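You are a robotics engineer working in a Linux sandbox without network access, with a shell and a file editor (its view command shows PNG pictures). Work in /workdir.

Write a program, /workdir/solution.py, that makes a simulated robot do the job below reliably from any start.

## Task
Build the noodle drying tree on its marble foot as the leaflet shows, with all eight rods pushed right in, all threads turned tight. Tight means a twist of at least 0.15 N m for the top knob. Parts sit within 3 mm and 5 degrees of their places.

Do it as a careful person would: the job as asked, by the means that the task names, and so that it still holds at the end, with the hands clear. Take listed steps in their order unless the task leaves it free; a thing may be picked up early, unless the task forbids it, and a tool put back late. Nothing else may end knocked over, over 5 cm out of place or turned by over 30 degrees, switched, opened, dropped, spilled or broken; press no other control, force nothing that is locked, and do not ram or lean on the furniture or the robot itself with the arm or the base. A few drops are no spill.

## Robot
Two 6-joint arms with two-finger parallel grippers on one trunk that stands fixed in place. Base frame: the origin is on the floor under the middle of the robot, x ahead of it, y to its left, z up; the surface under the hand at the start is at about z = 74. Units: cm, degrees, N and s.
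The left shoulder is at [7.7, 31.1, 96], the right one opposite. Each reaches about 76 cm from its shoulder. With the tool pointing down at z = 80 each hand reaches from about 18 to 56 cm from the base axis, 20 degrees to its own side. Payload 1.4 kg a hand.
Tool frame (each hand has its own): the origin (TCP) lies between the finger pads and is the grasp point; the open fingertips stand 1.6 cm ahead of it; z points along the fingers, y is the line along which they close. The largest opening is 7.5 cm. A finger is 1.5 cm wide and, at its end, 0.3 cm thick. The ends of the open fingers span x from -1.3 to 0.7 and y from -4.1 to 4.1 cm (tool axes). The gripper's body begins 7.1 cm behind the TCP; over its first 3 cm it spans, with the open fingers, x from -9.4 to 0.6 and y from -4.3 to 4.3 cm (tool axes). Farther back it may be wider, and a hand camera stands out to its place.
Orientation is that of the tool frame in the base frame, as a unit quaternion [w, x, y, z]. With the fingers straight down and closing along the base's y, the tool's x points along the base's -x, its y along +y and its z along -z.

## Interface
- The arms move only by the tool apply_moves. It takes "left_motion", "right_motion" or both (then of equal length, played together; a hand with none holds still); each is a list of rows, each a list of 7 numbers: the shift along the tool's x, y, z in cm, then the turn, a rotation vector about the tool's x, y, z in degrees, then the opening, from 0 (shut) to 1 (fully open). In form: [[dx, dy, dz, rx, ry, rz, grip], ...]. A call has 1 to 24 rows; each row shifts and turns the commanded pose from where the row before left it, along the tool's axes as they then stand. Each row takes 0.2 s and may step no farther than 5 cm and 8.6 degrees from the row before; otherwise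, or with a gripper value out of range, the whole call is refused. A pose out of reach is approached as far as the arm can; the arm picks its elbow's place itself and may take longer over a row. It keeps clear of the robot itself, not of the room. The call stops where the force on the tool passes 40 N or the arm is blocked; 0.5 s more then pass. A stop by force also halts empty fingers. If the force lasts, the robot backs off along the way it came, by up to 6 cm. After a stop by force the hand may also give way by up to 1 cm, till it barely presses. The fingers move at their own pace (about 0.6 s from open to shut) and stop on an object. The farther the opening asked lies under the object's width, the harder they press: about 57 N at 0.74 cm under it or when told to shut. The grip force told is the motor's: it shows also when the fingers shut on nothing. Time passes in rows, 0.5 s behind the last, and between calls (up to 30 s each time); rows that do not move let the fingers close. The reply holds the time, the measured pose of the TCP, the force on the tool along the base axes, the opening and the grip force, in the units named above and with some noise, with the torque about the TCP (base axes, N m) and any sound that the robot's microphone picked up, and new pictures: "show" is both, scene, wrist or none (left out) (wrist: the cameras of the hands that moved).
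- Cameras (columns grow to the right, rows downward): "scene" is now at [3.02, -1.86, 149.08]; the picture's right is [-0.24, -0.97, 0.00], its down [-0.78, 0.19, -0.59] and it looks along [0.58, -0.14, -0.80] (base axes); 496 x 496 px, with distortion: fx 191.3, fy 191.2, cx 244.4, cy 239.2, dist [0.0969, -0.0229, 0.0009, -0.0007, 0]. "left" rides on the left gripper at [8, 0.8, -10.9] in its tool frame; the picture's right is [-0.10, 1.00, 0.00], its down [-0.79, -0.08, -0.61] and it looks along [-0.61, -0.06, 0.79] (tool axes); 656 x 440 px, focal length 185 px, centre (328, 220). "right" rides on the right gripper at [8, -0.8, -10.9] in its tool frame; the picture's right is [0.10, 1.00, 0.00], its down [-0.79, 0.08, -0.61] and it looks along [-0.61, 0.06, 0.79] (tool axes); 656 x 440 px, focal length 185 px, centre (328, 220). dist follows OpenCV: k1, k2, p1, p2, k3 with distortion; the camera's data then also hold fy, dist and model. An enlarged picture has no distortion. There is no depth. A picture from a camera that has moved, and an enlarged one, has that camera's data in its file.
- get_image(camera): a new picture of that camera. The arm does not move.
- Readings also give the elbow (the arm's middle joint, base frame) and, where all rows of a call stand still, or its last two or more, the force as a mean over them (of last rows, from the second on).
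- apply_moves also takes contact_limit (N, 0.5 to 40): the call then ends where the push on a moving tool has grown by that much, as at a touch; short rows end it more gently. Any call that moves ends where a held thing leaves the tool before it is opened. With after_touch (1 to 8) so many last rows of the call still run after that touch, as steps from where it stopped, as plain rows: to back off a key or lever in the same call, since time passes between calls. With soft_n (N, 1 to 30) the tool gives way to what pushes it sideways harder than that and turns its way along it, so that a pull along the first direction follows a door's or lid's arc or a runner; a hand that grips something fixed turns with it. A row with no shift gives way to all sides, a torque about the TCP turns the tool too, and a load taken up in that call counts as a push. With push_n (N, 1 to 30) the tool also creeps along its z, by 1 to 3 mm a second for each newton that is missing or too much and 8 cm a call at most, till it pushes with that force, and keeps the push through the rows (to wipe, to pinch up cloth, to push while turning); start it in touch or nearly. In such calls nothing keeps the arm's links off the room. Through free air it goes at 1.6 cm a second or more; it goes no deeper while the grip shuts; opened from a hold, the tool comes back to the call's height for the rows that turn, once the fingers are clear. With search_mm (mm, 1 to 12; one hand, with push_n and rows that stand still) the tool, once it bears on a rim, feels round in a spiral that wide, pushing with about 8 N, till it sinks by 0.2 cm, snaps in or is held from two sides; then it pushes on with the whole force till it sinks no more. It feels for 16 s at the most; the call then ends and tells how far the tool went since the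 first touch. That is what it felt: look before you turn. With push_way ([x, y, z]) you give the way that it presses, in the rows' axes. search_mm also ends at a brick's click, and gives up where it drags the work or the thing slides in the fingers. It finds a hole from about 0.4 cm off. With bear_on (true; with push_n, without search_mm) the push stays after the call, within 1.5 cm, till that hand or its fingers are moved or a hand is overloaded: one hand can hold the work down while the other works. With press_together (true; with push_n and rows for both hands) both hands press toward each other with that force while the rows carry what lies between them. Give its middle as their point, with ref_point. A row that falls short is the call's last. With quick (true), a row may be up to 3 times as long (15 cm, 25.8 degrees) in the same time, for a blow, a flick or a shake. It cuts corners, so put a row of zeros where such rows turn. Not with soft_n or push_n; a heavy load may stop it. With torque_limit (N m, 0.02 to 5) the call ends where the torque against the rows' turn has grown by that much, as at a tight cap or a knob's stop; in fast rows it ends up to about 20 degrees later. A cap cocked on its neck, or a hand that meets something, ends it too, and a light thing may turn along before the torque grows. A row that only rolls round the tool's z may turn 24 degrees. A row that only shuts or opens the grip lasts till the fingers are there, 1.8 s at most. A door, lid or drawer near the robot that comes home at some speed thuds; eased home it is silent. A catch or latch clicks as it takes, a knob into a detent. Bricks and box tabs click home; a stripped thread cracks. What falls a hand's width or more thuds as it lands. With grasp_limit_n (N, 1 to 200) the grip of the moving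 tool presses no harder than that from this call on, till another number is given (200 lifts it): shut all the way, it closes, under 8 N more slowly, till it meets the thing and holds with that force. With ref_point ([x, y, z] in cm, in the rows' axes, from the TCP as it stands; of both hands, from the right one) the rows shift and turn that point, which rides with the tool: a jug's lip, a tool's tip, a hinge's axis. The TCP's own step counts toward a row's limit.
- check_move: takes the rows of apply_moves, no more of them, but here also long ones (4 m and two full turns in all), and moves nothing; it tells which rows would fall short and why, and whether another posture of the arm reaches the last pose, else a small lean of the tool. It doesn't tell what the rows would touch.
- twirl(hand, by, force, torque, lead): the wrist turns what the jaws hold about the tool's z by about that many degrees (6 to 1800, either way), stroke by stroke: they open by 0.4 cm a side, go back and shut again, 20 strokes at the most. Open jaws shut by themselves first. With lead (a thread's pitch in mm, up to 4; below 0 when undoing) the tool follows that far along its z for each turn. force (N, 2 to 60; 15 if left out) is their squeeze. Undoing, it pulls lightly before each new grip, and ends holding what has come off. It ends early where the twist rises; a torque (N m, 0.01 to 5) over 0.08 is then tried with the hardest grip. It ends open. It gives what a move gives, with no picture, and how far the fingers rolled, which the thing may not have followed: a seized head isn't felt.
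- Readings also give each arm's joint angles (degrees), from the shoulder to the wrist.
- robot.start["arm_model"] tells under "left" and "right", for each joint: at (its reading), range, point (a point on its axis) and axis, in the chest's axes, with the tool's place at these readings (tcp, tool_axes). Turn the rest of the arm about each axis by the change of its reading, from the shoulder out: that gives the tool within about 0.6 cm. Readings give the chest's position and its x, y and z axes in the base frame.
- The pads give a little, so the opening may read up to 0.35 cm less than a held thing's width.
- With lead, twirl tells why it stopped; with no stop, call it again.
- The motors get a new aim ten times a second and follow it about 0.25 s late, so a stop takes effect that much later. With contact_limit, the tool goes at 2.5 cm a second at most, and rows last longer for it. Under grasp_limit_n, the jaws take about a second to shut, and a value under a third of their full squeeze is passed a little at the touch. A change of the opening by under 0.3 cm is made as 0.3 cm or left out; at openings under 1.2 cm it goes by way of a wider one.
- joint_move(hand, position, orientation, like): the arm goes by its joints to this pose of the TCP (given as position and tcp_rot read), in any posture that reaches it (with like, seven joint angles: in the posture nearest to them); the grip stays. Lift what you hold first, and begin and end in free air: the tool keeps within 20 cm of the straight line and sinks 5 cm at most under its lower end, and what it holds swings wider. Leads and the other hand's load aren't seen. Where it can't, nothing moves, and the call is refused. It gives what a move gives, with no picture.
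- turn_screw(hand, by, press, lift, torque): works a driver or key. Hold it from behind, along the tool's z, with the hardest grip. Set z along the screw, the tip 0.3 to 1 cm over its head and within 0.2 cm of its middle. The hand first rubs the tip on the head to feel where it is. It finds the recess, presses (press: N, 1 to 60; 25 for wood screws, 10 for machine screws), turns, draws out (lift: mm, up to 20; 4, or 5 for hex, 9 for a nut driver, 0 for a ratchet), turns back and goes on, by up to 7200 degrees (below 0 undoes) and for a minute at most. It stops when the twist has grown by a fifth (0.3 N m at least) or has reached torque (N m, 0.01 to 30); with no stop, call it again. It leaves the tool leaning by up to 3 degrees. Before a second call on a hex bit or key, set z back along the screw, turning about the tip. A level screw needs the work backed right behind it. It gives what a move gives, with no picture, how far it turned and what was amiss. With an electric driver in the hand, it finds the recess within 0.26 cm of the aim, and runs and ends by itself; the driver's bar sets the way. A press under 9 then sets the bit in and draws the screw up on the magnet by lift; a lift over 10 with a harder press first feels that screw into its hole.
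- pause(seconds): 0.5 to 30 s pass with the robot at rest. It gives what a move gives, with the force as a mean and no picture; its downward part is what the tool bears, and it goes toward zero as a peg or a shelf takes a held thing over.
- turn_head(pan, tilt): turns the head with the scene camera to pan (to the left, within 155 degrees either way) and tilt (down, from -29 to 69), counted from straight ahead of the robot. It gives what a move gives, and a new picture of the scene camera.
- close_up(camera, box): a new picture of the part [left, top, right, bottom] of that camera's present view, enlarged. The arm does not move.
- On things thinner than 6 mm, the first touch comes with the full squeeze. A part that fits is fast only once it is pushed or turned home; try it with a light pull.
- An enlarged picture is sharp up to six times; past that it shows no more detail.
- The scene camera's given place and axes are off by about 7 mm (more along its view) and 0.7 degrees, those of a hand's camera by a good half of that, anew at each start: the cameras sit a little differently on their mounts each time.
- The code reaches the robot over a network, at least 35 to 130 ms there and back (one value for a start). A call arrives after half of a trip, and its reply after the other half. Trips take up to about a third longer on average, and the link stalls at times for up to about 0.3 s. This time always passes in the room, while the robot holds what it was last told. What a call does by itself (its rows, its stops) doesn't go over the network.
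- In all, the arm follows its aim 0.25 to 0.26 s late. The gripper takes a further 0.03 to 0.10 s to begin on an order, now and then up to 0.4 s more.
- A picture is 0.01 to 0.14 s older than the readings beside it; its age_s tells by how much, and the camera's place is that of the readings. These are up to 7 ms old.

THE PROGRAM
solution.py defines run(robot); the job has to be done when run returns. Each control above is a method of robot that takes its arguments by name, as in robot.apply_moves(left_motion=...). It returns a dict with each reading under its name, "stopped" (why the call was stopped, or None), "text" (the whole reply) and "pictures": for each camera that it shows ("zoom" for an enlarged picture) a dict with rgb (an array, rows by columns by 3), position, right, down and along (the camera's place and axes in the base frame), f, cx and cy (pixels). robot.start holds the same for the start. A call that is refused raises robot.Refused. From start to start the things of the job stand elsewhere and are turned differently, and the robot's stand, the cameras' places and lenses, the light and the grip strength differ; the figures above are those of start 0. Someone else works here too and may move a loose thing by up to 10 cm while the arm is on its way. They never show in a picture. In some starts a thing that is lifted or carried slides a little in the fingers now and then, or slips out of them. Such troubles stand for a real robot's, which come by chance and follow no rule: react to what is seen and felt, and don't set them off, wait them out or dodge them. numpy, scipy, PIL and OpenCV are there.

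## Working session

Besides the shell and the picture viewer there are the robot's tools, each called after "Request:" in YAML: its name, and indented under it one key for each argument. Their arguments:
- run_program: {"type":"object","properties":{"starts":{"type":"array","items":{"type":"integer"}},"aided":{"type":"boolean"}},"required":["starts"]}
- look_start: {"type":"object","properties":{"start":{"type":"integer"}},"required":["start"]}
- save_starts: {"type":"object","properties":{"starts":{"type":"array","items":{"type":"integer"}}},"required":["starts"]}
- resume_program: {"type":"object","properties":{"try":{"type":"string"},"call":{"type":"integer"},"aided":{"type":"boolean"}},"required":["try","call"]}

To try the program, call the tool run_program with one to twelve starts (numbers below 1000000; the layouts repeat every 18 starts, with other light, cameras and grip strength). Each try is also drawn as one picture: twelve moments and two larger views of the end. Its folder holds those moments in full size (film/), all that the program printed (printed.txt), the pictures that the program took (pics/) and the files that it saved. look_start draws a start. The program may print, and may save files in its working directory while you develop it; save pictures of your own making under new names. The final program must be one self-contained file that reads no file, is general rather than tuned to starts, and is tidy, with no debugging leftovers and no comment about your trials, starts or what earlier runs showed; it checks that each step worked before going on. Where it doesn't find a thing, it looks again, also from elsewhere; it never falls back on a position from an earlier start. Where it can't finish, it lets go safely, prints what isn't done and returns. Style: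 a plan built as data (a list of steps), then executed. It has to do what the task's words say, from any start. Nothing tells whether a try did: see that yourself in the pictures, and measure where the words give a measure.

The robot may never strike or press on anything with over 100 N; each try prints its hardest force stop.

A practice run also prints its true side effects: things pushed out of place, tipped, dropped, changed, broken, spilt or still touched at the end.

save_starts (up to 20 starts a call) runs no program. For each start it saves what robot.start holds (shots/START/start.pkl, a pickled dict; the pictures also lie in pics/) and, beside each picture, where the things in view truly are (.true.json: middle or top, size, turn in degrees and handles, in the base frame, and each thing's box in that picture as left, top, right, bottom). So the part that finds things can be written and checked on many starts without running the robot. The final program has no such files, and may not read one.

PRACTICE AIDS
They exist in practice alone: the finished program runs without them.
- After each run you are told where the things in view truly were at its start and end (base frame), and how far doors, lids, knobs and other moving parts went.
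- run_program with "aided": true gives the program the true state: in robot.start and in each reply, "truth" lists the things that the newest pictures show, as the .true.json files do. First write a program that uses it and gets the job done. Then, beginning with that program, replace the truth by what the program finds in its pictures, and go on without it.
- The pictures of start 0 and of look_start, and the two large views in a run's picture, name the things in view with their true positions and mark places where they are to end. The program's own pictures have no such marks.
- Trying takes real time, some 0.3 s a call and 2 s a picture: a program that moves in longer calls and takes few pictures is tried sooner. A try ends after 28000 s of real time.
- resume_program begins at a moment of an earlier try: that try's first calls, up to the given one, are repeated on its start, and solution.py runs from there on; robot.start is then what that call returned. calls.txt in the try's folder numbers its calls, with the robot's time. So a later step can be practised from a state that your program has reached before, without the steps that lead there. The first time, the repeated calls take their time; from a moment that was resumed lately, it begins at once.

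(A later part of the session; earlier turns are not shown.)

```bash
cd /workdir; cat src/a_geom.py src/b_shape.py src/c_parts.py
```

```text
# ---------------------------------------------------------------- geometry

X, Y, Z = np.eye(3)


def unit(v):
    v = np.asarray(v, float)
    return v / np.maximum(np.linalg.norm(v, axis=-1, keepdims=True), 1e-12)


def rot(degrees):
    """Rotation matrix of a rotation vector given in degrees."""
    return cv2.Rodrigues(np.radians(np.asarray(degrees, float)))[0]


def rotvec(R):
    return np.degrees(Rotation.from_matrix(R[:3, :3]).as_rotvec())


def pose(p=(0, 0, 0), R=None):
    T = np.eye(4)
    T[:3, 3] = p
    if R is not None:
        T[:3, :3] = R[:3, :3]
    return T


def shift(x=0.0, y=0.0, z=0.0):
    return pose((x, y, z))


def turn(axis, degrees):
    return pose(R=rot(np.asarray(axis, float) * degrees))


def inv(T):
    return pose(-T[:3, :3].T @ T[:3, 3], T[:3, :3].T)


def apply(T, points):
    return np.asarray(points, float) @ T[:3, :3].T + T[:3, 3]


def nudged(T, d):
    """T shifted by d[:3] and turned about its own origin by d[3:], in the outer axes."""
    return pose(T[:3, 3] + d[:3], rot(d[3:6]) @ T[:3, :3])


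def offset(T, base):
    """The nudge that takes base to T."""
    return np.r_[T[:3, 3] - base[:3, 3], rotvec(T[:3, :3] @ base[:3, :3].T)]


def frame(p, z, x=X):
    """Pose at p with its z axis along z and its x axis as near to x as can be."""
    z = unit(z)
    if np.linalg.norm(np.cross(z, x)) < 1e-6:
        x = np.roll(x, 1)
    y = unit(np.cross(z, x))
    return pose(p, np.column_stack([np.cross(y, z), y, z]))


def heading(v):
    return float(np.degrees(np.arctan2(v[1], v[0])))


def level(degrees):
    return np.array([np.cos(np.radians(degrees)), np.sin(np.radians(degrees)), 0.0])


def angle(a, b):
    return float(np.degrees(np.arccos(np.clip(unit(a) @ unit(b), -1, 1))))


def wrap(degrees, period=360.0):
    return (degrees + period / 2) % period - period / 2


def norm(v):
    return float(np.linalg.norm(v))


def twice(T):
    """The rotation of T, for both halves of a nudge."""
    return np.kron(np.eye(2), T[:3, :3])


def doubt(shifts, turns, axes=np.eye(3)):
    """Covariance of a nudge, from standard deviations in cm and degrees along some axes."""
    deviations = np.r_[np.broadcast_to(shifts, 3), np.broadcast_to(turns, 3)]
    return twice(axes) @ np.diag(deviations ** 2.0) @ twice(axes).T


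def firmness(shifts, turns, axes=np.eye(3)):
    """The inverse of that covariance; a deviation may be infinite."""
    return doubt(1 / np.asarray(shifts, float), 1 / np.asarray(turns, float), axes)
# ---------------------------------------------------------------- shapes

class Convex:
    """The convex hull of some points, as planes."""

    def __init__(self, points):
        self.points = np.asarray(points, float)
        planes = np.unique(ConvexHull(self.points).equations.round(6), axis=0)
        self.normals, self.offsets = planes[:, :3], planes[:, 3]
        self.low, self.high = self.points.min(axis=0), self.points.max(axis=0)

    def hides(self, points, eye, grow):
        """Which of the points it hides from the eye, when grown by so much."""
        start = points @ self.normals.T + self.offsets - grow
        rate = (eye - points) @ self.normals.T
        cross = -start / np.where(np.abs(rate) < 1e-9, 1e-9, rate)
        enter = np.where(rate < 0, cross, 0).max(axis=1)
        leave = np.where(rate >= 0, cross, 1).min(axis=1)
        return np.maximum(enter, 0) < np.minimum(leave, 1)

    def distance(self, points):
        return (points @ self.normals.T + self.offsets).max(axis=-1)


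def square(side, centre=(0, 0), degrees=0.0):
    corners = [level(degrees + 45 + 90 * k)[:2] * side / np.sqrt(2) for k in range(4)]
    return np.array(corners) + centre


def circle(radius, count=16):
    return np.array([level(360 * k / count)[:2] * radius for k in range(count)])


def at_height(outline, z):
    return np.column_stack([outline, np.full(len(outline), float(z))])


def block(xs, ys, zs):
    return Convex(list(itertools.product(xs, ys, zs)))


class Shape:
    """A rigid thing as the cameras see it: points on its edges, round flanks, solid pieces."""

    def __init__(self, spacing=0.15, bare=False):
        self.spacing, self.bare = spacing, bare
        self.edges, self.creased = np.zeros((0, 4, 3)), np.zeros(0, bool)
        self.flanks = np.zeros((0, 3))
        self.solids, self.core, self.slabs = [], None, []

    def add(self, rows, sharp=True):
        """Take in edge points as rows of point, tangent and the normals of the two faces."""
        self.edges = np.concatenate([self.edges, rows])
        self.creased = np.r_[self.creased, [sharp and row[2] @ row[3] < 0.85 for row in rows]]
        return self

    def edge(self, a, b, face, other_face):
        count = max(2, int(norm(b - a) / self.spacing))
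        self.add([[a + (b - a) * (k + 0.5) / count, unit(b - a), unit(face), unit(other_face)]
                  for k in range(count)])

    def prism(self, outline, low, high, ends=(True, True), hollow=False):
        """The edges of an upright prism, or of a hole of that form."""
        for a, b, c in zip(outline, np.roll(outline, -1, 0), np.roll(outline, -2, 0)):
            bottom, top = at_height([a, b, c], low), at_height([a, b, c], high)
            side, following = np.cross(np.diff(top, axis=0), Z) * (-1 if hollow else 1)
            if high > low:
                self.edge(bottom[1], top[1], side, following)
            if ends[0]:
                self.edge(bottom[0], bottom[1], side, -Z)
            if ends[1]:
                self.edge(top[0], top[1], side, Z)
        return self

    def tower(self, profile):
        """A square body about z from (side, height) points."""
        rings = [at_height(square(side), z) for side, z in profile]
        bands = [np.cross(np.roll(a, -1, 0) - a, b - a) for a, b in zip(rings, rings[1:])]
        faces = [[-Z] * 4] + bands + [[Z] * 4]
        for k, ring in enumerate(rings):
            for j in range(4):
                self.edge(ring[j], ring[(j + 1) % 4], faces[k][j], faces[k + 1][j])
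        for a, b, band in zip(rings, rings[1:], bands):
            if b[0, 2] > a[0, 2]:
                self.solids.append(Convex(np.vstack([a, b])))
                for j in range(4):
                    self.edge(a[j], b[j], band[j - 1], band[j])
        return self

    def solid(self, outline, low, high):
        self.solids.append(Convex(np.vstack([at_height(outline, low), at_height(outline, high)])))
        return self

    def walls(self, outline, hole, low, high):
        """Solid pieces between an outline and a square hole in it."""
        for a, b in zip(hole, np.roll(hole, -1, 0)):
            out = unit(a + b - 2 * hole.mean(axis=0))
            depth = (outline - a) @ out
            points = list(outline[depth > 0])
            for p, q, u, v in zip(outline, np.roll(outline, -1, 0), depth, np.roll(depth, -1)):
                if u * v < 0:
                    points.append(p + (q - p) * u / (u - v))
            self.solid(np.array(points), low, high)
        return self

    def ring(self, T, radius, slopes, sharp=True):
        """A circular edge about T's z between two faces, given as (outward, upward) normals."""
        rows, count = [], max(28, int(6 * radius / self.spacing))
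        for k in range(count):
            out = level(360 * k / count)
            faces = [unit(out * r + Z * z) for r, z in slopes]
            rows.append(np.array([out * radius, np.cross(Z, out), *faces]) @ T[:3, :3].T)
            rows[-1][0] += T[:3, 3]
        return self.add(rows, sharp)

    def lathe(self, profile, rims=()):
        """A round body about z from (radius, height) points, with sharp edges at the named ones."""
        profile = np.array(profile, float)
        steps = np.diff(profile, axis=0)
        faces = [(0, -1)] + [(dz, -dr) for dr, dz in steps] + [(0, 1)]
        for k, (r, z) in enumerate(profile):
            self.ring(shift(z=z), r, faces[k:k + 2], k in rims)
        for (r, z), (dr, dz) in zip(profile, steps):
            if dz > 0:
                count = max(1, int(dz / self.spacing))
                part = (np.arange(count) + 0.5) / count
                rows = np.column_stack([r + dr * part, z + dz * part, np.full(count, dr / dz)])
                self.flanks = np.vstack([self.flanks, rows])
                self.solids.append(Convex(np.vstack([at_height(circle(r), z),
                                                     at_height(circle(r + dr), z + dz)])))
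        return self

    def slab(self, x, y, halves, top):
        """Note a flat top on which things may lie."""
        self.slabs.append((shift(x, y, top), halves))
        return self

    def outline(self, eye):
        """Points and tangents of the edges that face an eye given in the shape's own frame."""
        points, tangents, first, second = self.edges.transpose(1, 0, 2)
        sight = unit(eye - points)
        facing = np.sort([(sight * first).sum(1), (sight * second).sum(1)], axis=0)
        shown = (facing[1] > 0) & ((facing[0] <= 0) | ((facing[0] > 0.1) & self.creased))
        points, tangents = [points[shown]], [tangents[shown]]
        radius, height, slope = self.flanks.T
        cosine = (radius + slope * (eye[2] - height)) / max(norm(eye[:2]), 1e-6)
        real = np.abs(cosine) < 0.97
        for side in (-1, 1):
            phi = np.arctan2(eye[1], eye[0]) + side * np.arccos(cosine[real])
            out = np.column_stack([np.cos(phi), np.sin(phi), 0 * phi])
            points.append(out * radius[real, None] + height[real, None] * Z)
            tangents.append(unit(out * slope[real, None] + Z))
        return np.vstack(points), np.vstack(tangents)

    def showing(self, T, eye):
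        """The part of that outline which the shape at T does not hide itself."""
        points, tangents = self.outline(apply(inv(T), eye))
        keep = slice(None) if self.bare else ~self.hides(T, apply(T, points), eye, -0.015)
        return points[keep], tangents[keep]

    def hides(self, T, points, eye, grow):
        back = inv(T)
        points, eye = apply(back, points), apply(back, eye)
        hidden, sights = np.zeros(len(points), bool), unit(points - eye)
        for solid in self.solids:
            aside = np.linalg.norm(np.cross(sights, (solid.low + solid.high) / 2 - eye), axis=1)
            near = aside < norm(solid.high - solid.low) / 2 + 2 * abs(grow)
            if near.any():
                hidden[near] |= solid.hides(points[near], eye, grow)
        return hidden

    def corners(self):
        return np.vstack([solid.points for solid in self.solids])

    def filling(self):
        """Points inside the piece that has the thing's colour."""
        solids, rng = self.core or self.solids, np.random.default_rng(0)
        sizes = np.array([norm(solid.high - solid.low) for solid in solids])
        picks = [solids[k].points for k in rng.choice(len(solids), 50, p=sizes / sizes.sum())]
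        return np.array([rng.dirichlet(np.full(len(p), 1.5 / len(p))) @ p * 0.85 + 0.15 * p.mean(axis=0) for p in picks])

    def middle(self):
        points = np.vstack([solid.points for solid in self.core or self.solids])
        return (points.min(axis=0) + points.max(axis=0)) / 2
# ---------------------------------------------------------------- the parts and the hand

TABLE = 74.0
FOOT_HEIGHT, POST_HOLE_DEPTH, STICK_HOLE_DEPTH = 3.2, 2.4, 2.2
STICK_HOLE = (5.0, -5.0)
SHOULDER, POST_TOP, POST_LENGTH = 15.2, 23.7, 24.9
HUB_HEIGHT, SPACER_HEIGHT, KNOB_HEIGHT = 2.6, 3.4, 3.4
ROD_LENGTH, HUB_RADIUS = 14.0, 3.0
RACK = [frame((-ROD_LENGTH / 2, 3.4 * (k - 3.5), 1.3), X, Z) for k in range(8)]


def foot_shape():
    """Origin in the middle of the top face."""
    shape = Shape(0.3).prism(square(15), -FOOT_HEIGHT, 0)
    shape.walls(square(15), square(2.48), -FOOT_HEIGHT, 0).slab(0, 0, (7.5, 7.5), 0)
    shape.slab(0, 0, (1.24, 1.24), 0).slab(*STICK_HOLE, (0.55, 0.55), 0)
    shape.spacing = 0.12
    shape.prism(square(2.48), -POST_HOLE_DEPTH, 0, (False, True), hollow=True)
    return shape.prism(square(1.09, STICK_HOLE), -STICK_HOLE_DEPTH, 0, (False, True), hollow=True)


def stick_shape():
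    """Origin at the blue end."""
    shape = Shape(0.12).tower([(0.69, 0), (1, 0.3), (1, 14)]).prism(square(1), 11, 11, (True, False))
    shape.core = Shape().solid(square(0.8), 0, 11).solids
    return shape


def post_shape():
    """Origin at the thick end."""
    profile = [(2, 0), (2.4, 0.3), (2.4, SHOULDER), (1.6, SHOULDER), (1.6, POST_TOP - 0.3), (1.2, POST_TOP)]
    return Shape(0.15).tower(profile).lathe([(0.36, POST_TOP), (0.36, POST_LENGTH)], rims=(1,))


def hub_shape(hole_turn):
    """Origin in the middle of the underside; the rods' holes face along x and y."""
    outline = np.array([apply(turn(Z, 90 * k), (3, y, 0))[:2] for k in range(4) for y in (-1.8, 1.8)])
    hole = square(1.66, degrees=hole_turn)
    shape = Shape(0.15).prism(outline, 0, HUB_HEIGHT).prism(hole, 0, HUB_HEIGHT, hollow=True)
    for k in range(4):
        mouth = frame(level(90 * k) * 3 + Z * HUB_HEIGHT / 2, level(90 * k))
        shape.ring(mouth, 0.52, [(0, 1), (0, -1)])
    return shape.walls(outline, hole, 0, HUB_HEIGHT)


def spacer_shape():
    shape = Shape(0.1).prism(square(2.57), 0, SPACER_HEIGHT)
    shape.prism(square(1.67), 0, SPACER_HEIGHT, hollow=True)
    return shape.walls(square(2.57), square(1.67), 0, SPACER_HEIGHT)


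def knob_shape():
    profile = [(1.39, 0), (1.39, 1.3), (1.69, 2.0), (1.59, 2.8), (0.89, KNOB_HEIGHT)]
    return Shape(0.08).lathe(profile, rims=(0, 4))


def rod_shape():
    profile = [(0.37, 0), (0.5, 0.15), (0.5, ROD_LENGTH - 0.15), (0.37, ROD_LENGTH)]
    return Shape(0.2).lathe(profile, rims=(0, 3))


def board_shape(length, width, bars):
    """Origin in the middle of the top face; bars run along y, given as (x, y, length, height)."""
    outline = square(1) * (length, width)
    shape = Shape(0.5).prism(outline, -1, 0).solid(outline, -1, 0).slab(0, 0, (length / 2, width / 2), 0)
    shape.core = shape.solids[:1]
    for x, y, span, height in bars:
        shape.solid(square(1) * (0.85, span) + (x, y), 0, height).slab(x, y, (0.42, span / 2), min(height, 0.8))
    return shape


def leaflet_shape(width=42.0, back=0.42):
    """Origin in the middle of the lower edge; it leans back along x. Only its lowest strip is drawn."""
    def sheet(height):
        return np.array([(0, -1, 0), (back, -1, 1), (back, 1, 1), (0, 1, 0)]) * (height, width / 2, height)

    shape, front, strip = Shape(0.4, bare=True), np.array([-1, 0, back]), sheet(5)
    for k in (0, 2, 3):
        shape.edge(strip[k], strip[(k + 1) % 4], front, -front)
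    shape.core, shape.solids = ([Convex(np.vstack([sheet(h), sheet(h) + 0.3 * X]))] for h in (5, 27))
    return shape


SHAPES = {'post board': board_shape(29, 26, [(-6.1, 4.5, 3, 0.8), (2.9, 4.5, 3, 0.8), (6.7, 10, 4, 0.4)]),
          'rod board': board_shape(19, 28, [(x, 0, 26.4, 1.25) for x in (-5, 5)]),
          'leaflet': leaflet_shape(), 'foot': foot_shape(), 'stick': stick_shape(), 'post': post_shape(),
          'dark hub': hub_shape(0), 'spacer': spacer_shape(), 'red hub': hub_shape(45),
          'knob': knob_shape(), 'rod': rod_shape()}


def kind_of(name):
    return name.rstrip(' 0123456789')


def shape_of(name):
    return SHAPES[kind_of(name)]


PLATE = Shape().solid(square(1) * (24.7, 87) + (3.65, 0), 79, 85.3)
OPEN = 7.5
FINGER_SECTIONS = [(1.6, -0.6, 0, 0.3), (0.9, -1.0, 0, 0.4), (-1.1, -2.8, 0.05, 0.75),
                   (-4.0, -5.6, 0.2, 1.95), (-6.5, -9.4, 0.3, 2.9)]
FINGER_EDGES = [((0.58, 0.33, 1.2), (0.59, 0.70, -0.9)), ((0.63, 1.03, -1.9), (0.64, 2.16, -4.6)),
                ((-0.95, -0.04, 0.9), (-4.15, 0.16, -2.6)), ((0.58, 0.04, 1.6), (0.58, 0.18, 1.6))]


@functools.cache
def gripper_shape(gap):
    """The gripper in the tool frame: the fingers' outlines and all that blocks a view."""
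    shape = Shape(0.12, bare=True)
    for side in (-1, 1):
        for a, b in np.add(FINGER_EDGES, (0, gap / 2, 0)) * (1, side, 1):
            shape.edge(a, b, X - Z, Z - X)
        for pair in zip(FINGER_SECTIONS, FINGER_SECTIONS[1:]):
            shape.solids.append(Convex([(x, side * (gap / 2 + y), z) for z, back, *ys in pair
                                        for x in (back, 0.65) for y in ys]))
    half = max(4.3, gap / 2 + 2.9)
    shape.solids.append(block((-9.4, 0.65), (-half, half), (-9.8, -6.3)))
    shape.solids.append(block((-7.4, -1.4), (-3, 3), (-22, -9.8)))
    return shape
```

```bash
cd /workdir; cat src/c_wfind.py src/d_kin.py src/e_belief.py
```

```text
# ---------------------------------------------------------------- finding things in a picture

SCALE = 12.0    # pixels to the cm in a view from above
# For each kind: its colour, and how it may lie as (tilt, spins about its own axis, span of headings).
SLIGHT_SPINS = tuple(range(0, 90, 6))
HUB_LIES = [(0, (0,), 90), (16, SLIGHT_SPINS, 360), (90, (0, 45), 180)]
LOOKS = {'post board': ('wood', [(0, (0,), 180)]), 'rod board': ('wood', [(0, (0,), 180)]),
         'leaflet': ('pale', [(0, (0,), 120)]), 'foot': ('pale', [(0, (0,), 360)]),
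         'stick': ('blue', [(90, (0,), 360)]), 'post': ('wood', [(90, (0,), 360)]),
         'dark hub': ('brown', HUB_LIES), 'red hub': ('red', HUB_LIES),
         'spacer': ('wood', [(0, (0,), 90), (25, SLIGHT_SPINS[::2], 360), (90, (0,), 180), (70, (0,), 360)]),
         'knob': ('brown', [(0, (0,), 1), (25, (0,), 360), (78, (0,), 360), (100, (0,), 360), (180, (0,), 1)]),
         'rod': ('wood', [(90, (0,), 180)])}
STANDING = ('foot', 'post board', 'rod board', 'leaflet')


def view_from_above(views, low, high):
    """Pictures from one viewpoint, joined into one that looks straight down on a part of the table."""
    eye = views[0].camera[:3, 3]
    size = np.round((np.asarray(high) - low) * SCALE).astype(int)[::-1]
    picture = {'rgb': np.zeros((size[1], size[0], 3), np.uint8), 'f': SCALE * (eye[2] - TABLE),
               'cx': (high[1] - eye[1]) * SCALE, 'cy': (high[0] - eye[0]) * SCALE}
    plan = View(picture, frame(eye, -Z, -Y), views[0].name, views[0].gains)
    plan.bend, plan.blanked[:] = inv(views[0].camera) @ plan.camera, True
    for view in views:
        lenses = [np.array([[v.f, 0, v.centre[0]], [0, v.f, v.centre[1]], [0, 0, 1]]) for v in (view, plan)]
        warp = lenses[1] @ plan.bend[:3, :3].T @ np.linalg.inv(lenses[0])
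        seen = cv2.warpPerspective(np.ones(view.rgb.shape[:2], np.uint8), warp, size, flags=cv2.INTER_NEAREST)
        seen = cv2.erode(seen, np.ones((9, 9))) > 0
        smooth = cv2.GaussianBlur(view.rgb, (0, 0), max(0.1, 0.4 * (view.f / plan.f - 1)))
        plan.rgb[seen], plan.blanked[seen] = cv2.warpPerspective(smooth, warp, size, flags=cv2.INTER_CUBIC)[seen], False
    return plan


def filled(view, polygons, grow=0):
    """A mask of the convex hulls of some groups of pixels."""
    mask = np.zeros(view.rgb.shape[:2], np.uint8)
    for pixels in polygons:
        cv2.fillConvexPoly(mask, cv2.convexHull(np.clip(np.round(pixels), -1e4, 1e4).astype(np.int32)), 1)
    return cv2.dilate(mask, np.ones((2 * grow + 1,) * 2)) > 0


def table_top(view):
    """The mask of the green table with all that lies on it."""
    green = cv2.morphologyEx(view.tint('green').astype(np.uint8), cv2.MORPH_OPEN, np.ones((25, 25)))
    return filled(view, [np.argwhere(green[::4, ::4])[:, ::-1] * 4] if green.any() else [])


def footprint(view, name, T, grow):
    return filled(view, [view.project(apply(T, solid.points)) for solid in shape_of(name).solids], grow)


def cross_out(view, name, T):
    """Blank what a known thing accounts for; where parts may lie on it, only its rims."""
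    if not shape_of(name).slabs:
        view.blank(footprint(view, name, T, 2))
    for top, halves in shape_of(name).slabs:
        rim = apply(T @ top, at_height(square(2) * halves, 0))
        rim = view.project(np.stack([rim, at_height(rim[:, :2], TABLE)], axis=1))
        for sides in ((0, 1), (2, 3)), ((1, 2), (3, 0)):
            strips = [np.vstack([rim[a], rim[b]]) for a, b in sides]
            k = direction_of(strips[0][2:3] - strips[0][:1])[0] + DIRECTIONS // 2
            view.blank(filled(view, strips, 3), (k - 1, k, k + 1))


def candidates(view, kind, lie, colour, allowed, count):
    """Rough poses at which a thing, lying in one way, best matches edges and colour from above."""
    shape, (tilt, spins, span) = SHAPES[kind], lie
    corners = shape.corners() - shape.middle
    radius = min(np.linalg.norm(corners, axis=1).max(), 20)
    reach = 3 if radius < 6 else 4 if radius < 9 else 6
    step, stride = np.degrees(1.4 * reach / SCALE / radius), 2 * reach // 3
    if len(spins) > 2:
        turns = [rot(level(way) * tilt) @ rot(Z * spin) for way in range(0, span, 45) for spin in spins]
    else:
        ways = np.arange(-span / 2, span / 2, step)
        turns = [rot(Z * way) @ rot(Y * tilt) @ rot(Z * spin) for way in ways for spin in spins]
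    edges, tints = view.evidence(reach).reshape(-1), colour.astype(np.float32)
    patch = int(SCALE * (radius if 'board' in kind else min(radius, 6)))
    near = cv2.blur(tints, (patch, patch)) > (0.08 if kind in ('stick', 'rod') else 0.3)
    spots = np.argwhere((allowed & near)[::stride, ::stride])[:, ::-1] * stride
    tiles = np.unique(spots // (0.25 * view.f), axis=0, return_inverse=True)[1].ravel()
    flat, found = np.array([1, view.size[0]]), []
    for here, R in itertools.product([spots[tiles == tile] for tile in np.unique(tiles)], turns):
        height, centre = TABLE + 0.7 * (kind not in STANDING) - (corners @ R[2]).min(), here.mean(axis=0)
        T = pose(view.at_level(centre, height), R) @ pose(-shape.middle)
        fill = np.round(view.project(apply(T, shape.filling)) - centre).astype(int) @ flat
        share = tints.take((here @ flat)[:, None] + fill, mode='clip').mean(axis=1)
        here, share = here[share > 0.45], share[share > 0.45]
        points, tangents = shape.showing(T, view.camera[:3, 3]) if len(here) else ([], [])
        if len(points):
            some = spread(len(points), 70)
            pixels, normals = view.trace(T, points[some], tangents[some])
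            rim = np.round(pixels - centre).astype(int) @ flat + direction_of(normals) * tints.size
            scores = edges.take((here @ flat)[:, None] + rim, mode='clip').mean(axis=1) * share ** 0.5
            place = view.at_level(here[scores.argmax()], height)
            found.append((scores.max(), pose(place, R) @ pose(-shape.middle)))
    found = [T for _, T in sorted(found, key=lambda f: -f[0])]
    elsewhere = [T for T in found[count:] if norm(apply(T, shape.middle) - apply(found[0], shape.middle)) > radius]
    return found[:count] + elsewhere[:count // 2]


def lowered(view, kind, T, room):
    """A pose moved along the line of sight till the thing rests on what is under it."""
    sight = unit(apply(T, SHAPES[kind].middle) - view.camera[:3, 3])
    shifts = np.arange(-4.5, 4, 0.05)[:, None] * sight / -sight[2]
    points = apply(T, part_points(kind))
    sunk = room.height(points[spread(len(points), 150)] + shifts[:, None]) < -0.3
    return pose(shifts[max(0, sunk.argmax() - 6)]) @ T


def lying_doubt(kind, T, across, height, tilt, yaw):
    """The doubt about a thing on the table, given for its middle."""
    carry = lever(-T[:3, :3] @ SHAPES[kind].middle)
    return carry @ doubt((across, across, height), (tilt, tilt, yaw)) @ carry.T


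def lies_flat(T):
    return np.abs(T[2, :3]).max() > np.cos(np.radians(5))


def tilt_doubt(kind, T):
    return 0.4 if kind in STANDING else 1.5 if lies_flat(T) else 6.0


def mark_for(view, shape, T, colour):
    """How well edges and colour bear a pose out, from 0 to 1, and how much of the thing shows."""
    points, tangents = view.visible(shape, T)
    inner = apply(T, shape.filling)
    inner = view.project(inner[~view.hidden(inner)])
    columns, rows = np.round(inner[view.inside(inner)]).astype(int).T
    if len(points) < 12 or len(rows) < 0.4 * len(shape.filling):
        return 0.0, 0
    pixels, normals = view.trace(T, points, tangents)
    edges = view.evidence(0)[(direction_of(normals), *np.round(pixels).astype(int).T[::-1])]
    length = np.hypot(*(view.project(apply(T, points + shape.spacing * tangents)) - pixels).T)
    return float(np.average(edges, weights=length) * colour[rows, columns].mean() ** 0.5), length.sum()


def sighting(view, kind, T):
    """Fit a thing near a rough pose; gives a rank among its like, the mark and the pose."""
    belief = np.linalg.inv(lying_doubt(kind, T, 0.4, 0.6, tilt_doubt(kind, T), 4))
    fineness = view.f / norm(T[:3, 3] - view.camera[:3, 3]) / SCALE * (2 if kind in STANDING else 1)
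    reaches = [reach for reach in (12, 7, 4, 2.5) if reach < 5.5 * fineness] + [1.5, 1]
    T = refine([view], SHAPES[kind], T, T, belief, reaches).pose
    mark, length = mark_for(view, SHAPES[kind], T, view.tint(LOOKS[kind][0]) & ~view.blanked)
    return (mark - 0.35) * length ** 0.5 * (1 if lies_flat(T) else 0.85), mark, T


def search(view, kind, allowed, room, sharp=None, guesses=()):
    """The likeliest pose of a kind of thing in a view from above, and its mark.

    The poses are judged in the sharp view, if there is one, along with any guesses.
    """
    tint, lies = LOOKS[kind]
    colour, found = view.tint(tint) & ~view.blanked, [(-np.inf, 0.0, None)]
    for T in guesses:
        found.append(sighting(sharp, kind, locate(sharp, SHAPES[kind], T, lying_doubt(kind, T, 0.5, 0.2, 1, 3)).pose))
    for lie in lies:
        for T in candidates(view, kind, lie, colour, allowed, 8 if len(lies) == 1 else 4):
            found.append(sighting(sharp or view, kind, T if kind in STANDING else lowered(view, kind, T, room)))
    return max(found, key=lambda f: f[0])[1:]
# ---------------------------------------------------------------- the arms' kinematics

SIDE = {'left': 1, 'right': -1}
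UPPER_ARM, FOREARM, WRIST, HAND = 26.4, (24.5, 6.0), 7.4, (16.63, 4.4)
JOINT_LOW = np.array([-148, -88, 2, -88, 2, -118.0])
JOINT_HIGH = np.array([173, 118, 175, 88, 178, 118.0])
STRAIGHT = np.degrees(np.arctan2(FOREARM[1], FOREARM[0]))    # the elbow's reading with the arm stretched
FOLDING = np.array([0, -0.5, 1, -0.5, 0, 0])                 # how the joints go as the arm draws in
TOOL_AXES = np.array([[0, 0, 1], [0, 1, 0], [-1, 0, 0.0]])
DOWN = np.diag([-1.0, 1.0, -1.0])


def arm_base(hand):
    return np.array([6.0, 30.0 * SIDE[hand], 96.0])


def joint_axes(hand):
    side = SIDE[hand]
    return np.array([-side * Z, Y, Y, Y, side * Z, -side * X])


@functools.cache
def joint_terms(hand):
    """Each joint's transform, as the terms that go with 1, the angle's sine and its versine."""
    terms = np.zeros((3, 6, 4, 4))
    places = [arm_base(hand), (2, 0, 0), (0, 0, UPPER_ARM), (FOREARM[0], 0, FOREARM[1]), WRIST * X, 0 * X]
    for k, (place, axis) in enumerate(zip(places, joint_axes(hand))):
        cross = np.cross(np.eye(3), axis)
        terms[0, k], terms[1, k, :3, :3], terms[2, k, :3, :3] = pose(place), cross, cross @ cross
    return terms


def links(hand, q):
    """The frames after each of the six joints, and the tool's; q may hold rows of postures."""
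    angles = np.radians(q - np.array([0, 0, 90, 0, 90, 0]))[..., None, None]
    fixed, sine, versine = joint_terms(hand)
    steps = np.moveaxis(fixed + np.sin(angles) * sine + (1 - np.cos(angles)) * versine, -3, 0)
    return list(itertools.accumulate([*steps, pose((HAND[0], 0, -HAND[1]), TOOL_AXES)], np.matmul))


def joints_for(hand, T):
    """Joint angles that put the tool at T; beyond the arm's length the elbow's goes negative."""
    side = SIDE[hand]
    wrist = apply(T, (-HAND[1], 0, -HAND[0])) - arm_base(hand)
    swing = heading(wrist)
    axes = rot(-swing * Z) @ T[:3, :3] @ TOOL_AXES.T
    pitch = wrap(np.degrees(np.arctan2(-axes[2, 0], axes[0, 0])) - 45) + 45
    yaw = np.degrees(np.arcsin(np.clip(axes[1, 0], -1, 1)))
    roll = np.degrees(np.arctan2(-axes[1, 2], axes[1, 1]))
    out = np.hypot(wrist[0], wrist[1]) - 2 - WRIST * np.cos(np.radians(pitch))
    up = wrist[2] + WRIST * np.sin(np.radians(pitch))
    span, fore = np.hypot(out, up), np.hypot(*FOREARM)
    bend = np.arccos(np.clip((span ** 2 - UPPER_ARM ** 2 - fore ** 2) / (2 * UPPER_ARM * fore), -1, 1))
    shoulder = np.degrees(np.arctan2(out, up) - np.arctan2(fore * np.sin(bend),
                                                           UPPER_ARM + fore * np.cos(bend)))
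    elbow = STRAIGHT + np.degrees(bend) - 20 * max(0.0, span - UPPER_ARM - fore)
    return np.array([-side * swing, shoulder, elbow, pitch - shoulder - elbow + 90,
                     90 + side * yaw, -side * roll])


def slack(q):
    """Degrees that the joints have to spare; elbow and wrist are to stay bent."""
    return float(min((q - JOINT_LOW).min(), (JOINT_HIGH - q).min(), (q[2] - 28) / 2,
                     q[4] - 12, 168 - q[4]))


def aimed(p, bearing=0.0, pitch=0.0, roll=0.0):
    """Tool pose at p: fingers down, raised by pitch toward the bearing, then rolled."""
    return pose(p, rot(Z * bearing) @ rot(-Y * pitch) @ DOWN @ rot(Z * roll))


def jacobian(hand, q, point):
    """Motion of a point that rides with the tool, in metres and radians, per radian of each joint."""
    frames = np.array(links(hand, q)[:6])
    axes = np.einsum('kij,kj->ki', frames[:, :3, :3], joint_axes(hand))
    return np.hstack([np.cross(axes, point - frames[:, :3, 3]) / 100, axes]).T
# ---------------------------------------------------------------- what is known, and how well

LINK_MASSES = [(1, (0, 0, 13), 1.3), (2, (12, 0, 4), 1.0), (3, (4, 0, 2), 0.45),
               (4, (2, 0, 0), 0.4), (5, (8, 0, -1), 0.8)]
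# An arm's errors: six joint offsets, the sag of four joints, a shift of the tool that the joints share,
# and a nudge that holds only nearby.
ZEROS, SAG, SHIFT, LASTING, LOCAL = slice(0, 6), slice(6, 10), slice(10, 13), slice(0, 13), slice(13, 19)
ARM_DOUBT = np.r_[0.7, 0.6, 0.7, 3.0, 2.2, 3.0, 0.03, 0.1, 0.15, 0.4, [0.17] * 3, [0.06] * 3, [0.16] * 3]
USUAL_SAG = np.array([0.03, 0.11, 0.35, 0.65])
WORK_SPOT = np.array([34.0, 0, -11])    # from the shoulder; there the errors of place about cancel


def mount(hand):
    """Where a hand's camera is meant to sit in the tool frame."""
    side = SIDE[hand]
    return frame((8, 0.8 * side, -10.9), (-0.6085, -0.0596 * side, 0.791), (-0.0975 * side, 0.995, 0))


def gravity_torques(hand, q):
    frames = np.array(links(hand, q)[:6])
    axes = np.einsum('kij,kj->ki', frames[:, :3, :3], joint_axes(hand))
    torques = np.zeros(6)
    for link, centre, mass in LINK_MASSES:
        levers = apply(frames[link], centre) - frames[:link + 1, :3, 3]
        torques[:link + 1] += (np.cross(levers, -0.0981 * mass * Z) * axes[:link + 1]).sum(axis=1)
    return torques


def lever(arm):
    """Turns a nudge about one point into the same nudge about a point that far away."""
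    matrix = np.eye(6)
    matrix[:3, 3:] = np.radians(np.cross(np.eye(3), arm).T)
    return matrix


def joint_rates(hand, q, point):
    """The nudge of the tool about a point for a degree of each joint."""
    return jacobian(hand, q, point) * np.repeat([np.radians(100), 1], 3)[:, None]


def error_terms(hand, q):
    """Degrees by which each joint is off its reading for a unit of each lasting error."""
    rates = joint_rates(hand, q, links(hand, q)[-1][:3, 3])
    shifts = np.linalg.solve(rates.T @ rates + 1e-5 * np.eye(6), rates[:3].T)
    return np.hstack([np.eye(6), np.diag(gravity_torques(hand, q))[:, 1:5], shifts])


def usual_errors(hand):
    """Mean and covariance of an arm's errors before anything has been seen."""
    spot_at, mix = arm_base(hand) + WORK_SPOT, np.eye(len(ARM_DOUBT))
    q = joints_for(hand, aimed(spot_at))
    mix[SHIFT, :SAG.stop] = -joint_rates(hand, q, spot_at)[:3] @ error_terms(hand, q)[:, :SAG.stop]
    return mix[:, SAG] @ USUAL_SAG, mix @ np.diag(ARM_DOUBT ** 2) @ mix.T


class Belief:
    """A Kalman filter over the arms' errors and the poses of cameras and things.

    Each pose is kept relative to a parent: the room, the head, a hand or another thing.
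    """

    def __init__(self):
        self.values, self.slots, self.parents, self.cov = {}, {}, {}, np.zeros((0, 0))
        self.motors, self.terms, self.head = {}, {}, np.eye(4)
        for hand in SIDE:
            self.put(hand, *usual_errors(hand))
            self.put(hand + ' camera', mount(hand), doubt(0.35, 0.3), hand)
        self.put('scene camera', np.eye(4), doubt((0.5, 0.5, 0.9), 0.5), 'head')

    def __getitem__(self, name):
        """The pose of something in the room."""
        if name is None or name == 'head':
            return self.head if name else np.eye(4)
        if name in SIDE:
            return nudged(links(name, self.joints(name))[-1], self.values[name][LOCAL])
        return self[self.parents[name]] @ self.values[name]

    def joint_errors(self, hand, motors):
        return error_terms(hand, motors) @ self.values[hand][LASTING]

    def joints(self, hand):
        return self.motors[hand] + self.terms[hand] @ self.values[hand][LASTING]

    def rough_motors(self, hand, T, joints):
        """About what the motors read when the tool is at T; near a straight elbow the shift counts for more."""
        plain = joints_for(hand, pose(-self.values[hand][SHIFT]) @ T)
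        bend, plain_bend = joints[2] - STRAIGHT, plain[2] - STRAIGHT
        read_bend = (bend + np.sqrt(max(2 * plain_bend * abs(plain_bend) - bend ** 2, 0))) / 2
        return plain + FOLDING * (read_bend - plain_bend) - self.values[hand][ZEROS] - (0, 0.5, 0.6, 0.3, 0, 0)

    def motors_for(self, hand, T):
        """What the motors read when the tool truly is at T."""
        T = nudged(T, -self.values[hand][LOCAL])
        joints = joints_for(hand, T)
        motors = rough = self.rough_motors(hand, T, joints)
        for _ in range(3):
            motors = np.clip(joints - self.joint_errors(hand, motors), rough - 3, rough + 3)
        return motors

    def moved(self, hand, motors):
        """Take in new motor readings; the farther the arm went, the less its local error holds."""
        kept = np.exp(-norm(motors - self.motors.get(hand, motors)) / 60)
        self.motors[hand], self.terms[hand] = motors, error_terms(hand, motors)
        local = np.arange(len(self.cov))[self.slots[hand]][LOCAL]
        self.values[hand][LOCAL] *= kept
        self.cov[local] *= kept
        self.cov[:, local] *= kept
        self.cov[local, local] += (1 - kept ** 2) * ARM_DOUBT[LOCAL] ** 2

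    def put(self, name, value, cov, parent=None):
        """Enter something anew, unrelated to all else."""
        if name not in self.slots:
            self.slots[name] = slice(len(self.cov), len(self.cov) + len(cov))
            self.cov = np.pad(self.cov, (0, len(cov)))
        slot = self.slots[name]
        self.cov[slot], self.cov[:, slot] = 0, 0
        self.values[name], self.parents[name], self.cov[slot, slot] = value, parent, cov

    def loosen(self, name, cov):
        """Allow for a thing having moved; cov is given in the room's axes."""
        slot, back = self.slots[name], twice(self[self.parents[name]]).T
        self.cov[slot, slot] += back @ cov @ back.T

    def rates(self, name, point):
        """The nudge about a point that something undergoes for a unit of each unknown."""
        rates = np.zeros((6, len(self.cov)))
        while name in self.slots:
            carry = lever(point - self[name][:3, 3])
            if name in SIDE:
                joints = joint_rates(name, self.joints(name), point)
                rates[:, self.slots[name]] = np.hstack([joints @ self.terms[name], carry])
            else:
                rates[:, self.slots[name]] = carry @ twice(self[self.parents[name]])
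            name = self.parents[name]
        return rates

    def between(self, name, other):
        point = self[name][:3, 3]
        return self.rates(name, point) - self.rates(other, point)

    def doubt(self, name, other=None):
        """Covariance of where something is in relation to something else."""
        rates = self.between(name, other)
        return rates @ self.cov @ rates.T + doubt(0.002, 0.01)

    def attach(self, name, parent):
        """From now on a thing goes with a new parent."""
        change = np.eye(len(self.cov))
        change[self.slots[name]] = twice(self[parent]).T @ self.between(name, parent)
        self.cov = change @ self.cov @ change.T
        self.values[name], self.parents[name] = inv(self[parent]) @ self[name], parent

    def relate(self, name, other, T, information, noise=0.0):
        """Take in that something is at T, supposing that the other is where it is believed to be."""
        rates, miss = self.between(name, other), offset(T, self[name])
        shared = self.cov @ rates.T
        gain = shared @ information @ np.linalg.inv(np.eye(6) + (rates @ shared + noise) @ information)
        step = gain @ miss
        self.cov -= gain @ shared.T
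        self.cov = (self.cov + self.cov.T) / 2
        for key, value in self.values.items():
            part = step[self.slots[key]]
            self.values[key] = nudged(value, part) if value.ndim == 2 else value + part
```

```bash
cd /workdir; cat src/f_plan.py src/g_arm.py
```

```text
# ---------------------------------------------------------------- room for the arms

ARM_SOLIDS = [(1, block((-4.5, 4.5), (-5.5, 5.5), (0, 31))), (2, block((-4, 28), (-4.5, 4.5), (0.5, 10.5))),
              (3, block((-4, 11), (-4.5, 4.5), (-4, 7.5)))]
CAMERA_SOLIDS = [block((6.6, 10), (-2.2, 2.2), (-14, -10.6)), block((-2, 7), (-1.4, 1.4), (-13, -11.8))]


def surface_points(solids, spacing=1.0):
    """Points along the lines between each solid's corners."""
    points = []
    for solid in solids:
        for a, b in itertools.combinations(solid.points, 2):
            points.append(np.linspace(a, b, 2 + int(norm(b - a) / spacing)))
    points = np.vstack(points)
    return points[np.unique((points / (0.7 * spacing)).round(), axis=0, return_index=True)[1]]


def grid(xs, ys, zs):
    return np.stack(np.meshgrid(xs, ys, zs), axis=-1).reshape(-1, 3)


# The plate under the arms and the head's mast, with the margin that the arms keep from them.
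TRUNK = np.vstack([grid([16.9], np.arange(-44, 44.1, 0.5), [78.7, 82.3, 86.0]),
                   grid(np.arange(-6, 16, 2.0), np.arange(-44, 45, 2.0), [86.0]),
                   grid([-1.5], [-3.0, 0, 3.0], np.arange(88, 150, 2.0))])
LINK_RADIUS = 5.0
WAY_LOW, WAY_HIGH = JOINT_LOW + (4, 4, 43, 4, 14, 4), JOINT_HIGH - (4, 4, 6, 4, 14, 4)


@functools.cache
def part_points(kind):
    if kind == 'leaflet':
        a, b, _, d = SHAPES[kind].solids[0].points[:4]
        return a + grid(np.linspace(0, 1, 22), np.linspace(0, 1, 30), [0])[:, :2] @ [b - a, d - a]
    return surface_points(SHAPES[kind].solids[1 if 'board' in kind else 0:], 1.5 if kind == 'foot' else 0.6)


@dataclass
class Room:
    """What an arm has to keep clear of: points, and slabs given as (pose of the top, half sizes)."""
    points: np.ndarray
    slabs: list

    def height(self, points):
        """For each row of points, how far the nearest is from the table and the slabs."""
        least = points[..., 2] - TABLE
        for top, halves in self.slabs:
            local = apply(inv(top), points)
            beside = (np.abs(local[..., :2]) - halves).max(axis=-1)
            least = np.minimum(least, np.maximum(local[..., 2], beside))
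        return least.min(axis=-1)

    def drop(self, points):
        """How far some points may sink till one rests on the table or well inside a slab."""
        least = points[:, 2].min() - TABLE
        for top, halves in self.slabs:
            local = apply(inv(top), points)
            over = np.all(np.abs(local[:, :2]) + 0.8 * (min(halves) > 3) < halves, axis=1)
            least = local[over, 2].min(initial=least)
        return least


class Body:
    """An arm with its hand at one opening and what it holds, as convex pieces.

    The fingers' distances count so many times as much as those of the rest.
    """

    def __init__(self, hand, gap, load=None, fingers=1.0):
        *tips, palm, wrist = gripper_shape(round(gap, 1)).solids
        if load is not None:
            kind, grip = load
            tips.append(Convex(apply(grip, SHAPES[kind].corners())))
        self.hand = hand
        self.groups = [(6, tips, fingers), (6, [palm, wrist] + CAMERA_SOLIDS, 1.0)]
        self.groups += [(link, [solid], 1.0) for link, solid in ARM_SOLIDS]
        self.corners = [np.vstack([solid.points for solid in solids]) for _, solids, _ in self.groups]

    def clearances(self, postures, room, enough=4.0):
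        frames, least = links(self.hand, np.asarray(postures)), np.full(len(postures), enough)
        for (link, solids, weight), corners in zip(self.groups, self.corners):
            axes, places = frames[link][:, :3, :3], frames[link][:, :3, 3]
            if link == 6:
                world = corners @ axes.transpose(0, 2, 1) + places[:, None]
                least = np.minimum(least, weight * room.height(world))
                for a, b in (frames[0][:, :3, 3] - 10 * Z, frames[0][:, :3, 3]), (frames[1][:, :3, 3], frames[2][:, :3, 3]):
                    least = np.minimum(least, from_segments(world, a, b) - LINK_RADIUS)
            low, high = corners.min(axis=0), corners.max(axis=0)
            middles, radius = axes @ (low + high) / 2 + places, norm(high - low) / 2 + enough
            points = room.points[within(room.points, middles.min(axis=0), middles.max(axis=0), radius)]
            rows, columns = np.nonzero(cdist(middles, points) < radius)
            local = np.einsum('ki,kij->kj', points[columns] - places[rows], axes[rows])
            for solid in solids:
                near = within(local, solid.low, solid.high, enough / weight)
                np.minimum.at(least, rows[near], weight * solid.distance(local[near]))
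        return least

    def clearance(self, q, room):
        return float(self.clearances([q], room)[0])

    def points(self, q):
        frames = links(self.hand, q)
        return np.vstack([apply(frames[link], surface_points(solids, 2.0)) for link, solids, _ in self.groups])


def within(points, low, high, margin):
    return np.all((points > low - margin) & (points < high + margin), axis=1)


def from_segments(points, a, b):
    """For each row of points, how far the nearest is from that row's segment."""
    points, run = points - a[:, None], (b - a)[:, None]
    share = np.clip((points * run).sum(axis=-1, keepdims=True) / (run ** 2).sum(axis=-1, keepdims=True), 0, 1)
    return np.linalg.norm(points - share * run, axis=-1).min(axis=1)


def joint_steps(a, b, degrees):
    travel = np.abs(b - a) @ (1.6, 1.4, 1.2, 0.8, 0.7, 0.5)
    return np.linspace(a, b, 2 + int(travel / degrees))[1:]


def route(body, start, goal, room, errors):
    """Corners of a free way in joint space, as wide of everything as may be; or None.

    errors are rows of degrees by which the joints may be off their readings on the way.
    """
    ends = np.array([start, goal])
    low = np.maximum(ends.min(axis=0) - (25, 35, 35, 45, 45, 60), WAY_LOW + errors.max(axis=0, initial=0))
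    high = np.minimum(ends.max(axis=0) + (25, 15, 25, 35, 45, 60), WAY_HIGH + errors.min(axis=0, initial=0))
    at_ends = body.clearances(ends, room) - 0.15

    def free(margin, a, b):
        postures = joint_steps(a, b, 2.5)
        needed = np.minimum((at_ends + 0.02 * margin * cdist(postures, ends, 'cityblock')).min(axis=1), margin)
        return all((body.clearances(postures[k::4], room, margin) >= needed[k::4]).all()
                   for k in (3, 1, 0, 2) if k < len(postures))

    for margin, tries in ((2.5, 250), (1.6, 500), (0.9, 1500)):
        way = grown_way(body.hand, start, goal, low, np.maximum(low, high), functools.partial(free, margin), tries)
        if way is not None:
            return straightened(way, functools.partial(free, margin))
    return None


def grown_way(hand, start, goal, low, high, free, tries):
    """Grow trees of free steps from both ends till they meet; lifts and retreats are tried first."""
    if free(start, goal):
        return [start, goal]
    rng = np.random.default_rng(1)
    trees = [[[start]], [[goal]]]
    for k in range(tries):
        own, other = trees[k % 2], trees[1 - k % 2]
        if k < 8 or k % 6 < 2:
            branch = own[rng.integers(len(own))]
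            T = links(hand, branch[-1])[-1]
            away = rng.uniform(0, 8) * Z - rng.uniform(0, 6) * T[:3, 2] + rng.normal(0, min(k / 10, 3), 3)
            q = np.clip(joints_for(hand, pose(away) @ T), low, high)
        else:
            target = rng.uniform(low, high)
            branch = min(own, key=lambda way: norm(way[-1] - target))
            q = branch[-1] + (target - branch[-1]) * min(1, rng.uniform(8, 45) / norm(target - branch[-1]))
        if free(branch[-1], q):
            own.append(branch + [q])
            meeting = min(other, key=lambda way: norm(way[-1] - q))
            if free(q, meeting[-1]):
                way = own[-1] + meeting[::-1]
                return way[::-1] if k % 2 else way
    return None


def straightened(way, free):
    for _ in range(3):
        way = [way[0]] + [q for a, b in zip(way, way[1:]) for q in ((a + b) / 2, b)]
        kept, k = [way[0]], 0
        while k < len(way) - 1:
            k = next(j for j in range(len(way) - 1, k, -1) if j == k + 1 or free(way[k], way[j]))
            kept.append(way[k])
        way = kept
    return way
# ---------------------------------------------------------------- moving an arm

BASE_PLAY = 0.1
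CATCH_UP = 1.0    # degrees by which a joint's error can change in the time of a row
STIFFNESS = np.array([80, 80, 80, 10, 10, 10.0])
FRICTION = np.array([0.07, 0.33, 0.14, 0.15, 0.17, 0.27])


class Trouble(Exception):
    """A step did not work out."""


class Missing(Trouble):
    """A thing is nowhere to be found, or cannot be reached."""


class Lost(Trouble):
    """A part is not where it was believed to be."""

    def __init__(self, name, text):
        super().__init__(text)
        self.name = name


class Slipped(Lost):
    """A part has left the fingers."""


class Arm:
    """One arm, moved by true tool poses; it makes up for its joints' friction and give."""

    def __init__(self, cell, hand):
        self.cell, self.hand, self.belief = cell, hand, cell.belief
        self.camera = hand + ' camera'
        self.opening, self.play, self.held = 1.0, 0.0, None
        self.drift, self.bias = np.zeros(6), np.zeros(6)
        self.motors = self.command = None

    def read(self, reply):
        w, *xyz = reply[self.hand + '_tcp_rot']
        self.reading = pose(reply[self.hand + '_position'], Rotation.from_quat([*xyz, w]).as_matrix())
        self.gap = reply[self.hand + '_finger_gap']
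        self.force, self.torque = (np.array(reply[self.hand + key]) for key in ('_wrist_force', '_ft_torque'))
        motors = joints_for(self.hand, self.reading)
        if self.command is None:
            self.command = self.reading
        else:
            self.play = float(np.clip(self.play - (motors - self.motors)[0], -BASE_PLAY, BASE_PLAY))
        self.motors = motors
        self.belief.moved(self.hand, motors + np.eye(6)[0] * self.play)

    @property
    def tool(self):
        return self.belief[self.hand]

    @property
    def joints(self):
        return joints_for(self.hand, self.tool)

    @property
    def grip(self):
        """Where the held thing is in the tool frame."""
        return self.belief.values[self.held]

    def body(self):
        load = (kind_of(self.held), self.grip) if self.held else None
        return Body(self.hand, max(self.gap, self.opening * OPEN), load)

    def spare(self, T):
        """Degrees that the joints and their readings have to spare with the tool truly at T."""
        joints = joints_for(self.hand, T)
        if slack(joints) < 0:
            return slack(joints)
        motors = self.belief.rough_motors(self.hand, T, joints)
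        return min(slack(joints), slack(motors), (2 * motors[2] - joints[2] - 22) / 2)

    def give(self, T, load, point):
        """How far the joints give way when the tool exerts a force and a torque at a point."""
        rates = jacobian(self.hand, joints_for(self.hand, T), apply(T, point))
        return np.degrees(rates.T @ np.r_[load, 0, 0, 0][:6] / STIFFNESS)

    def commands(self, poses, load=(0, 0, 0), point=(0, 0, 0)):
        """The commands under which the tool goes through these poses while it exerts a load."""
        commands, belief, last = [], self.belief, self.belief.motors[self.hand]
        for T in poses:
            q = belief.motors_for(self.hand, T)
            self.drift = np.clip(self.drift + (q - last) / 0.12, -1, 1)
            lead = self.bias + (FRICTION + np.eye(6)[0] * BASE_PLAY) * self.drift + self.give(T, load, point)
            change = np.abs(belief.joint_errors(self.hand, q) - belief.joint_errors(self.hand, last)).max()
            commands.extend(links(self.hand, np.linspace(last, q, 2 + int(change / CATCH_UP))[1:] + lead)[-1])
            last = q
        return commands

    def rows(self, commands, step=3.5, degrees=8.0):
        """Rows that lead the command through these poses, on straight lines between them."""
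        rows = []
        for goal in commands:
            d = offset(goal, self.command)
            count = int(max(norm(d[:3]) / step, norm(d[3:]) / degrees)) + 1
            for mark in [nudged(self.command, d * (k + 1) / count) for k in range(count)]:
                change = inv(self.command) @ mark
                row = np.round([*change[:3, 3], *rotvec(change)], 2)    # as the robot rounds it
                self.command = self.command @ pose(row[:3], rot(row[3:]))
                rows.append([*map(float, row), self.opening])
        return rows

    def drive(self, commands, step=3.5, degrees=8.0, **options):
        """Send the command through some poses; tell whether it got to the last."""
        rows = self.rows(commands, step, degrees)
        for k in range(0, len(rows), 24):
            reply = self.cell.call('apply_moves', **{self.hand + '_motion': rows[k:k + 24]}, **options)
            if cut_short := bool(reply['stopped'] or 'out of reach' in reply['text']):
                self.stay(reply)
                break
        if self.held and not self.grips(self.held):
            name = self.release(None)
            raise Slipped(name, f'the {name} slipped out of the fingers')
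        return not cut_short

    def stay(self, reply):
        """After a call that was cut short, make the pose that it ended at the commanded one."""
        self.command, self.bias = self.reading, np.zeros(6)
        position, orientation, like = (list(reply[self.hand + key]) for key in ('_position', '_tcp_rot', '_joint angles'))
        with contextlib.suppress(self.cell.robot.Refused):
            self.cell.call('joint_move', hand=self.hand, position=position, orientation=orientation, like=like)

    def grips(self, name):
        return self.gap > HOLDING[kind_of(name)].width - 0.6

    def release(self, parent):
        """Note that the held part now goes with something else."""
        name, self.held = self.held, None
        self.belief.attach(name, parent)
        return name

    def move(self, *poses, load=(0, 0, 0), point=(0, 0, 0), **options):
        return self.drive(self.commands(poses, load, point), **options)

    def glide(self, T, step=1.5, **options):
        """Go to T on a straight line."""
        start, d = self.tool, offset(T, self.tool)
        count = int(max(norm(d[:3]) / step, norm(d[3:]) / 6)) + 1
        return self.move(*(nudged(start, d * (k + 1) / count) for k in range(count)), **options)

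    def learn(self, T):
        """In free air, what a move to T fell short by is added to the next ones."""
        short = self.belief.motors_for(self.hand, T) - self.belief.motors[self.hand]
        self.bias = np.clip(self.bias + 0.4 * short, -2, 2)

    def settle(self, T, point=(0, 0, 0), within=0.1, tries=4):
        """In free air, bring a point of the tool to where T puts it."""
        for _ in range(tries):
            d = offset(T @ pose(point), self.tool @ pose(point))
            if norm(d[:3]) < within and norm(d[3:]) < 0.4 + 3 * within:
                break
            self.glide(T)
            self.learn(T)

    def set_gap(self, gap, **options):
        self.opening = float(np.clip(gap / OPEN, 0, 1))
        return self.drive([self.command], **options)

    def way_to(self, T):
        """Tool poses on a way to T that keeps clear of everything known."""
        start, goal = self.joints, joints_for(self.hand, T)
        errors = np.array([start - self.motors, goal - self.belief.motors_for(self.hand, T)])
        way = route(self.body(), start, goal, self.cell.room(self), errors)
        if way is None:
            raise Trouble(f'no free way for the {self.hand} arm')
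        poses = [self.tool]
        for a, b in zip(way, way[1:]):
            fine = [links(self.hand, q)[-1] for q in joint_steps(a, b, 1.0)]
            for this, following in zip(fine, fine[1:] + [None]):
                d = offset(following, poses[-1]) if following is not None else np.full(6, np.inf)
                if norm(d[:3]) > 3.3 or norm(d[3:]) > 7.5:
                    poses.append(this)
        return poses[1:]

    def travel(self, T):
        for _ in range(3):
            self.move(*self.way_to(T), step=4.5, degrees=8.5)
            if norm(offset(T, self.tool)[:3]) < 2.5 and norm(offset(T, self.tool)[3:]) < 8:
                return self.learn(T)
        raise Trouble(f'the {self.hand} arm was held up')
```

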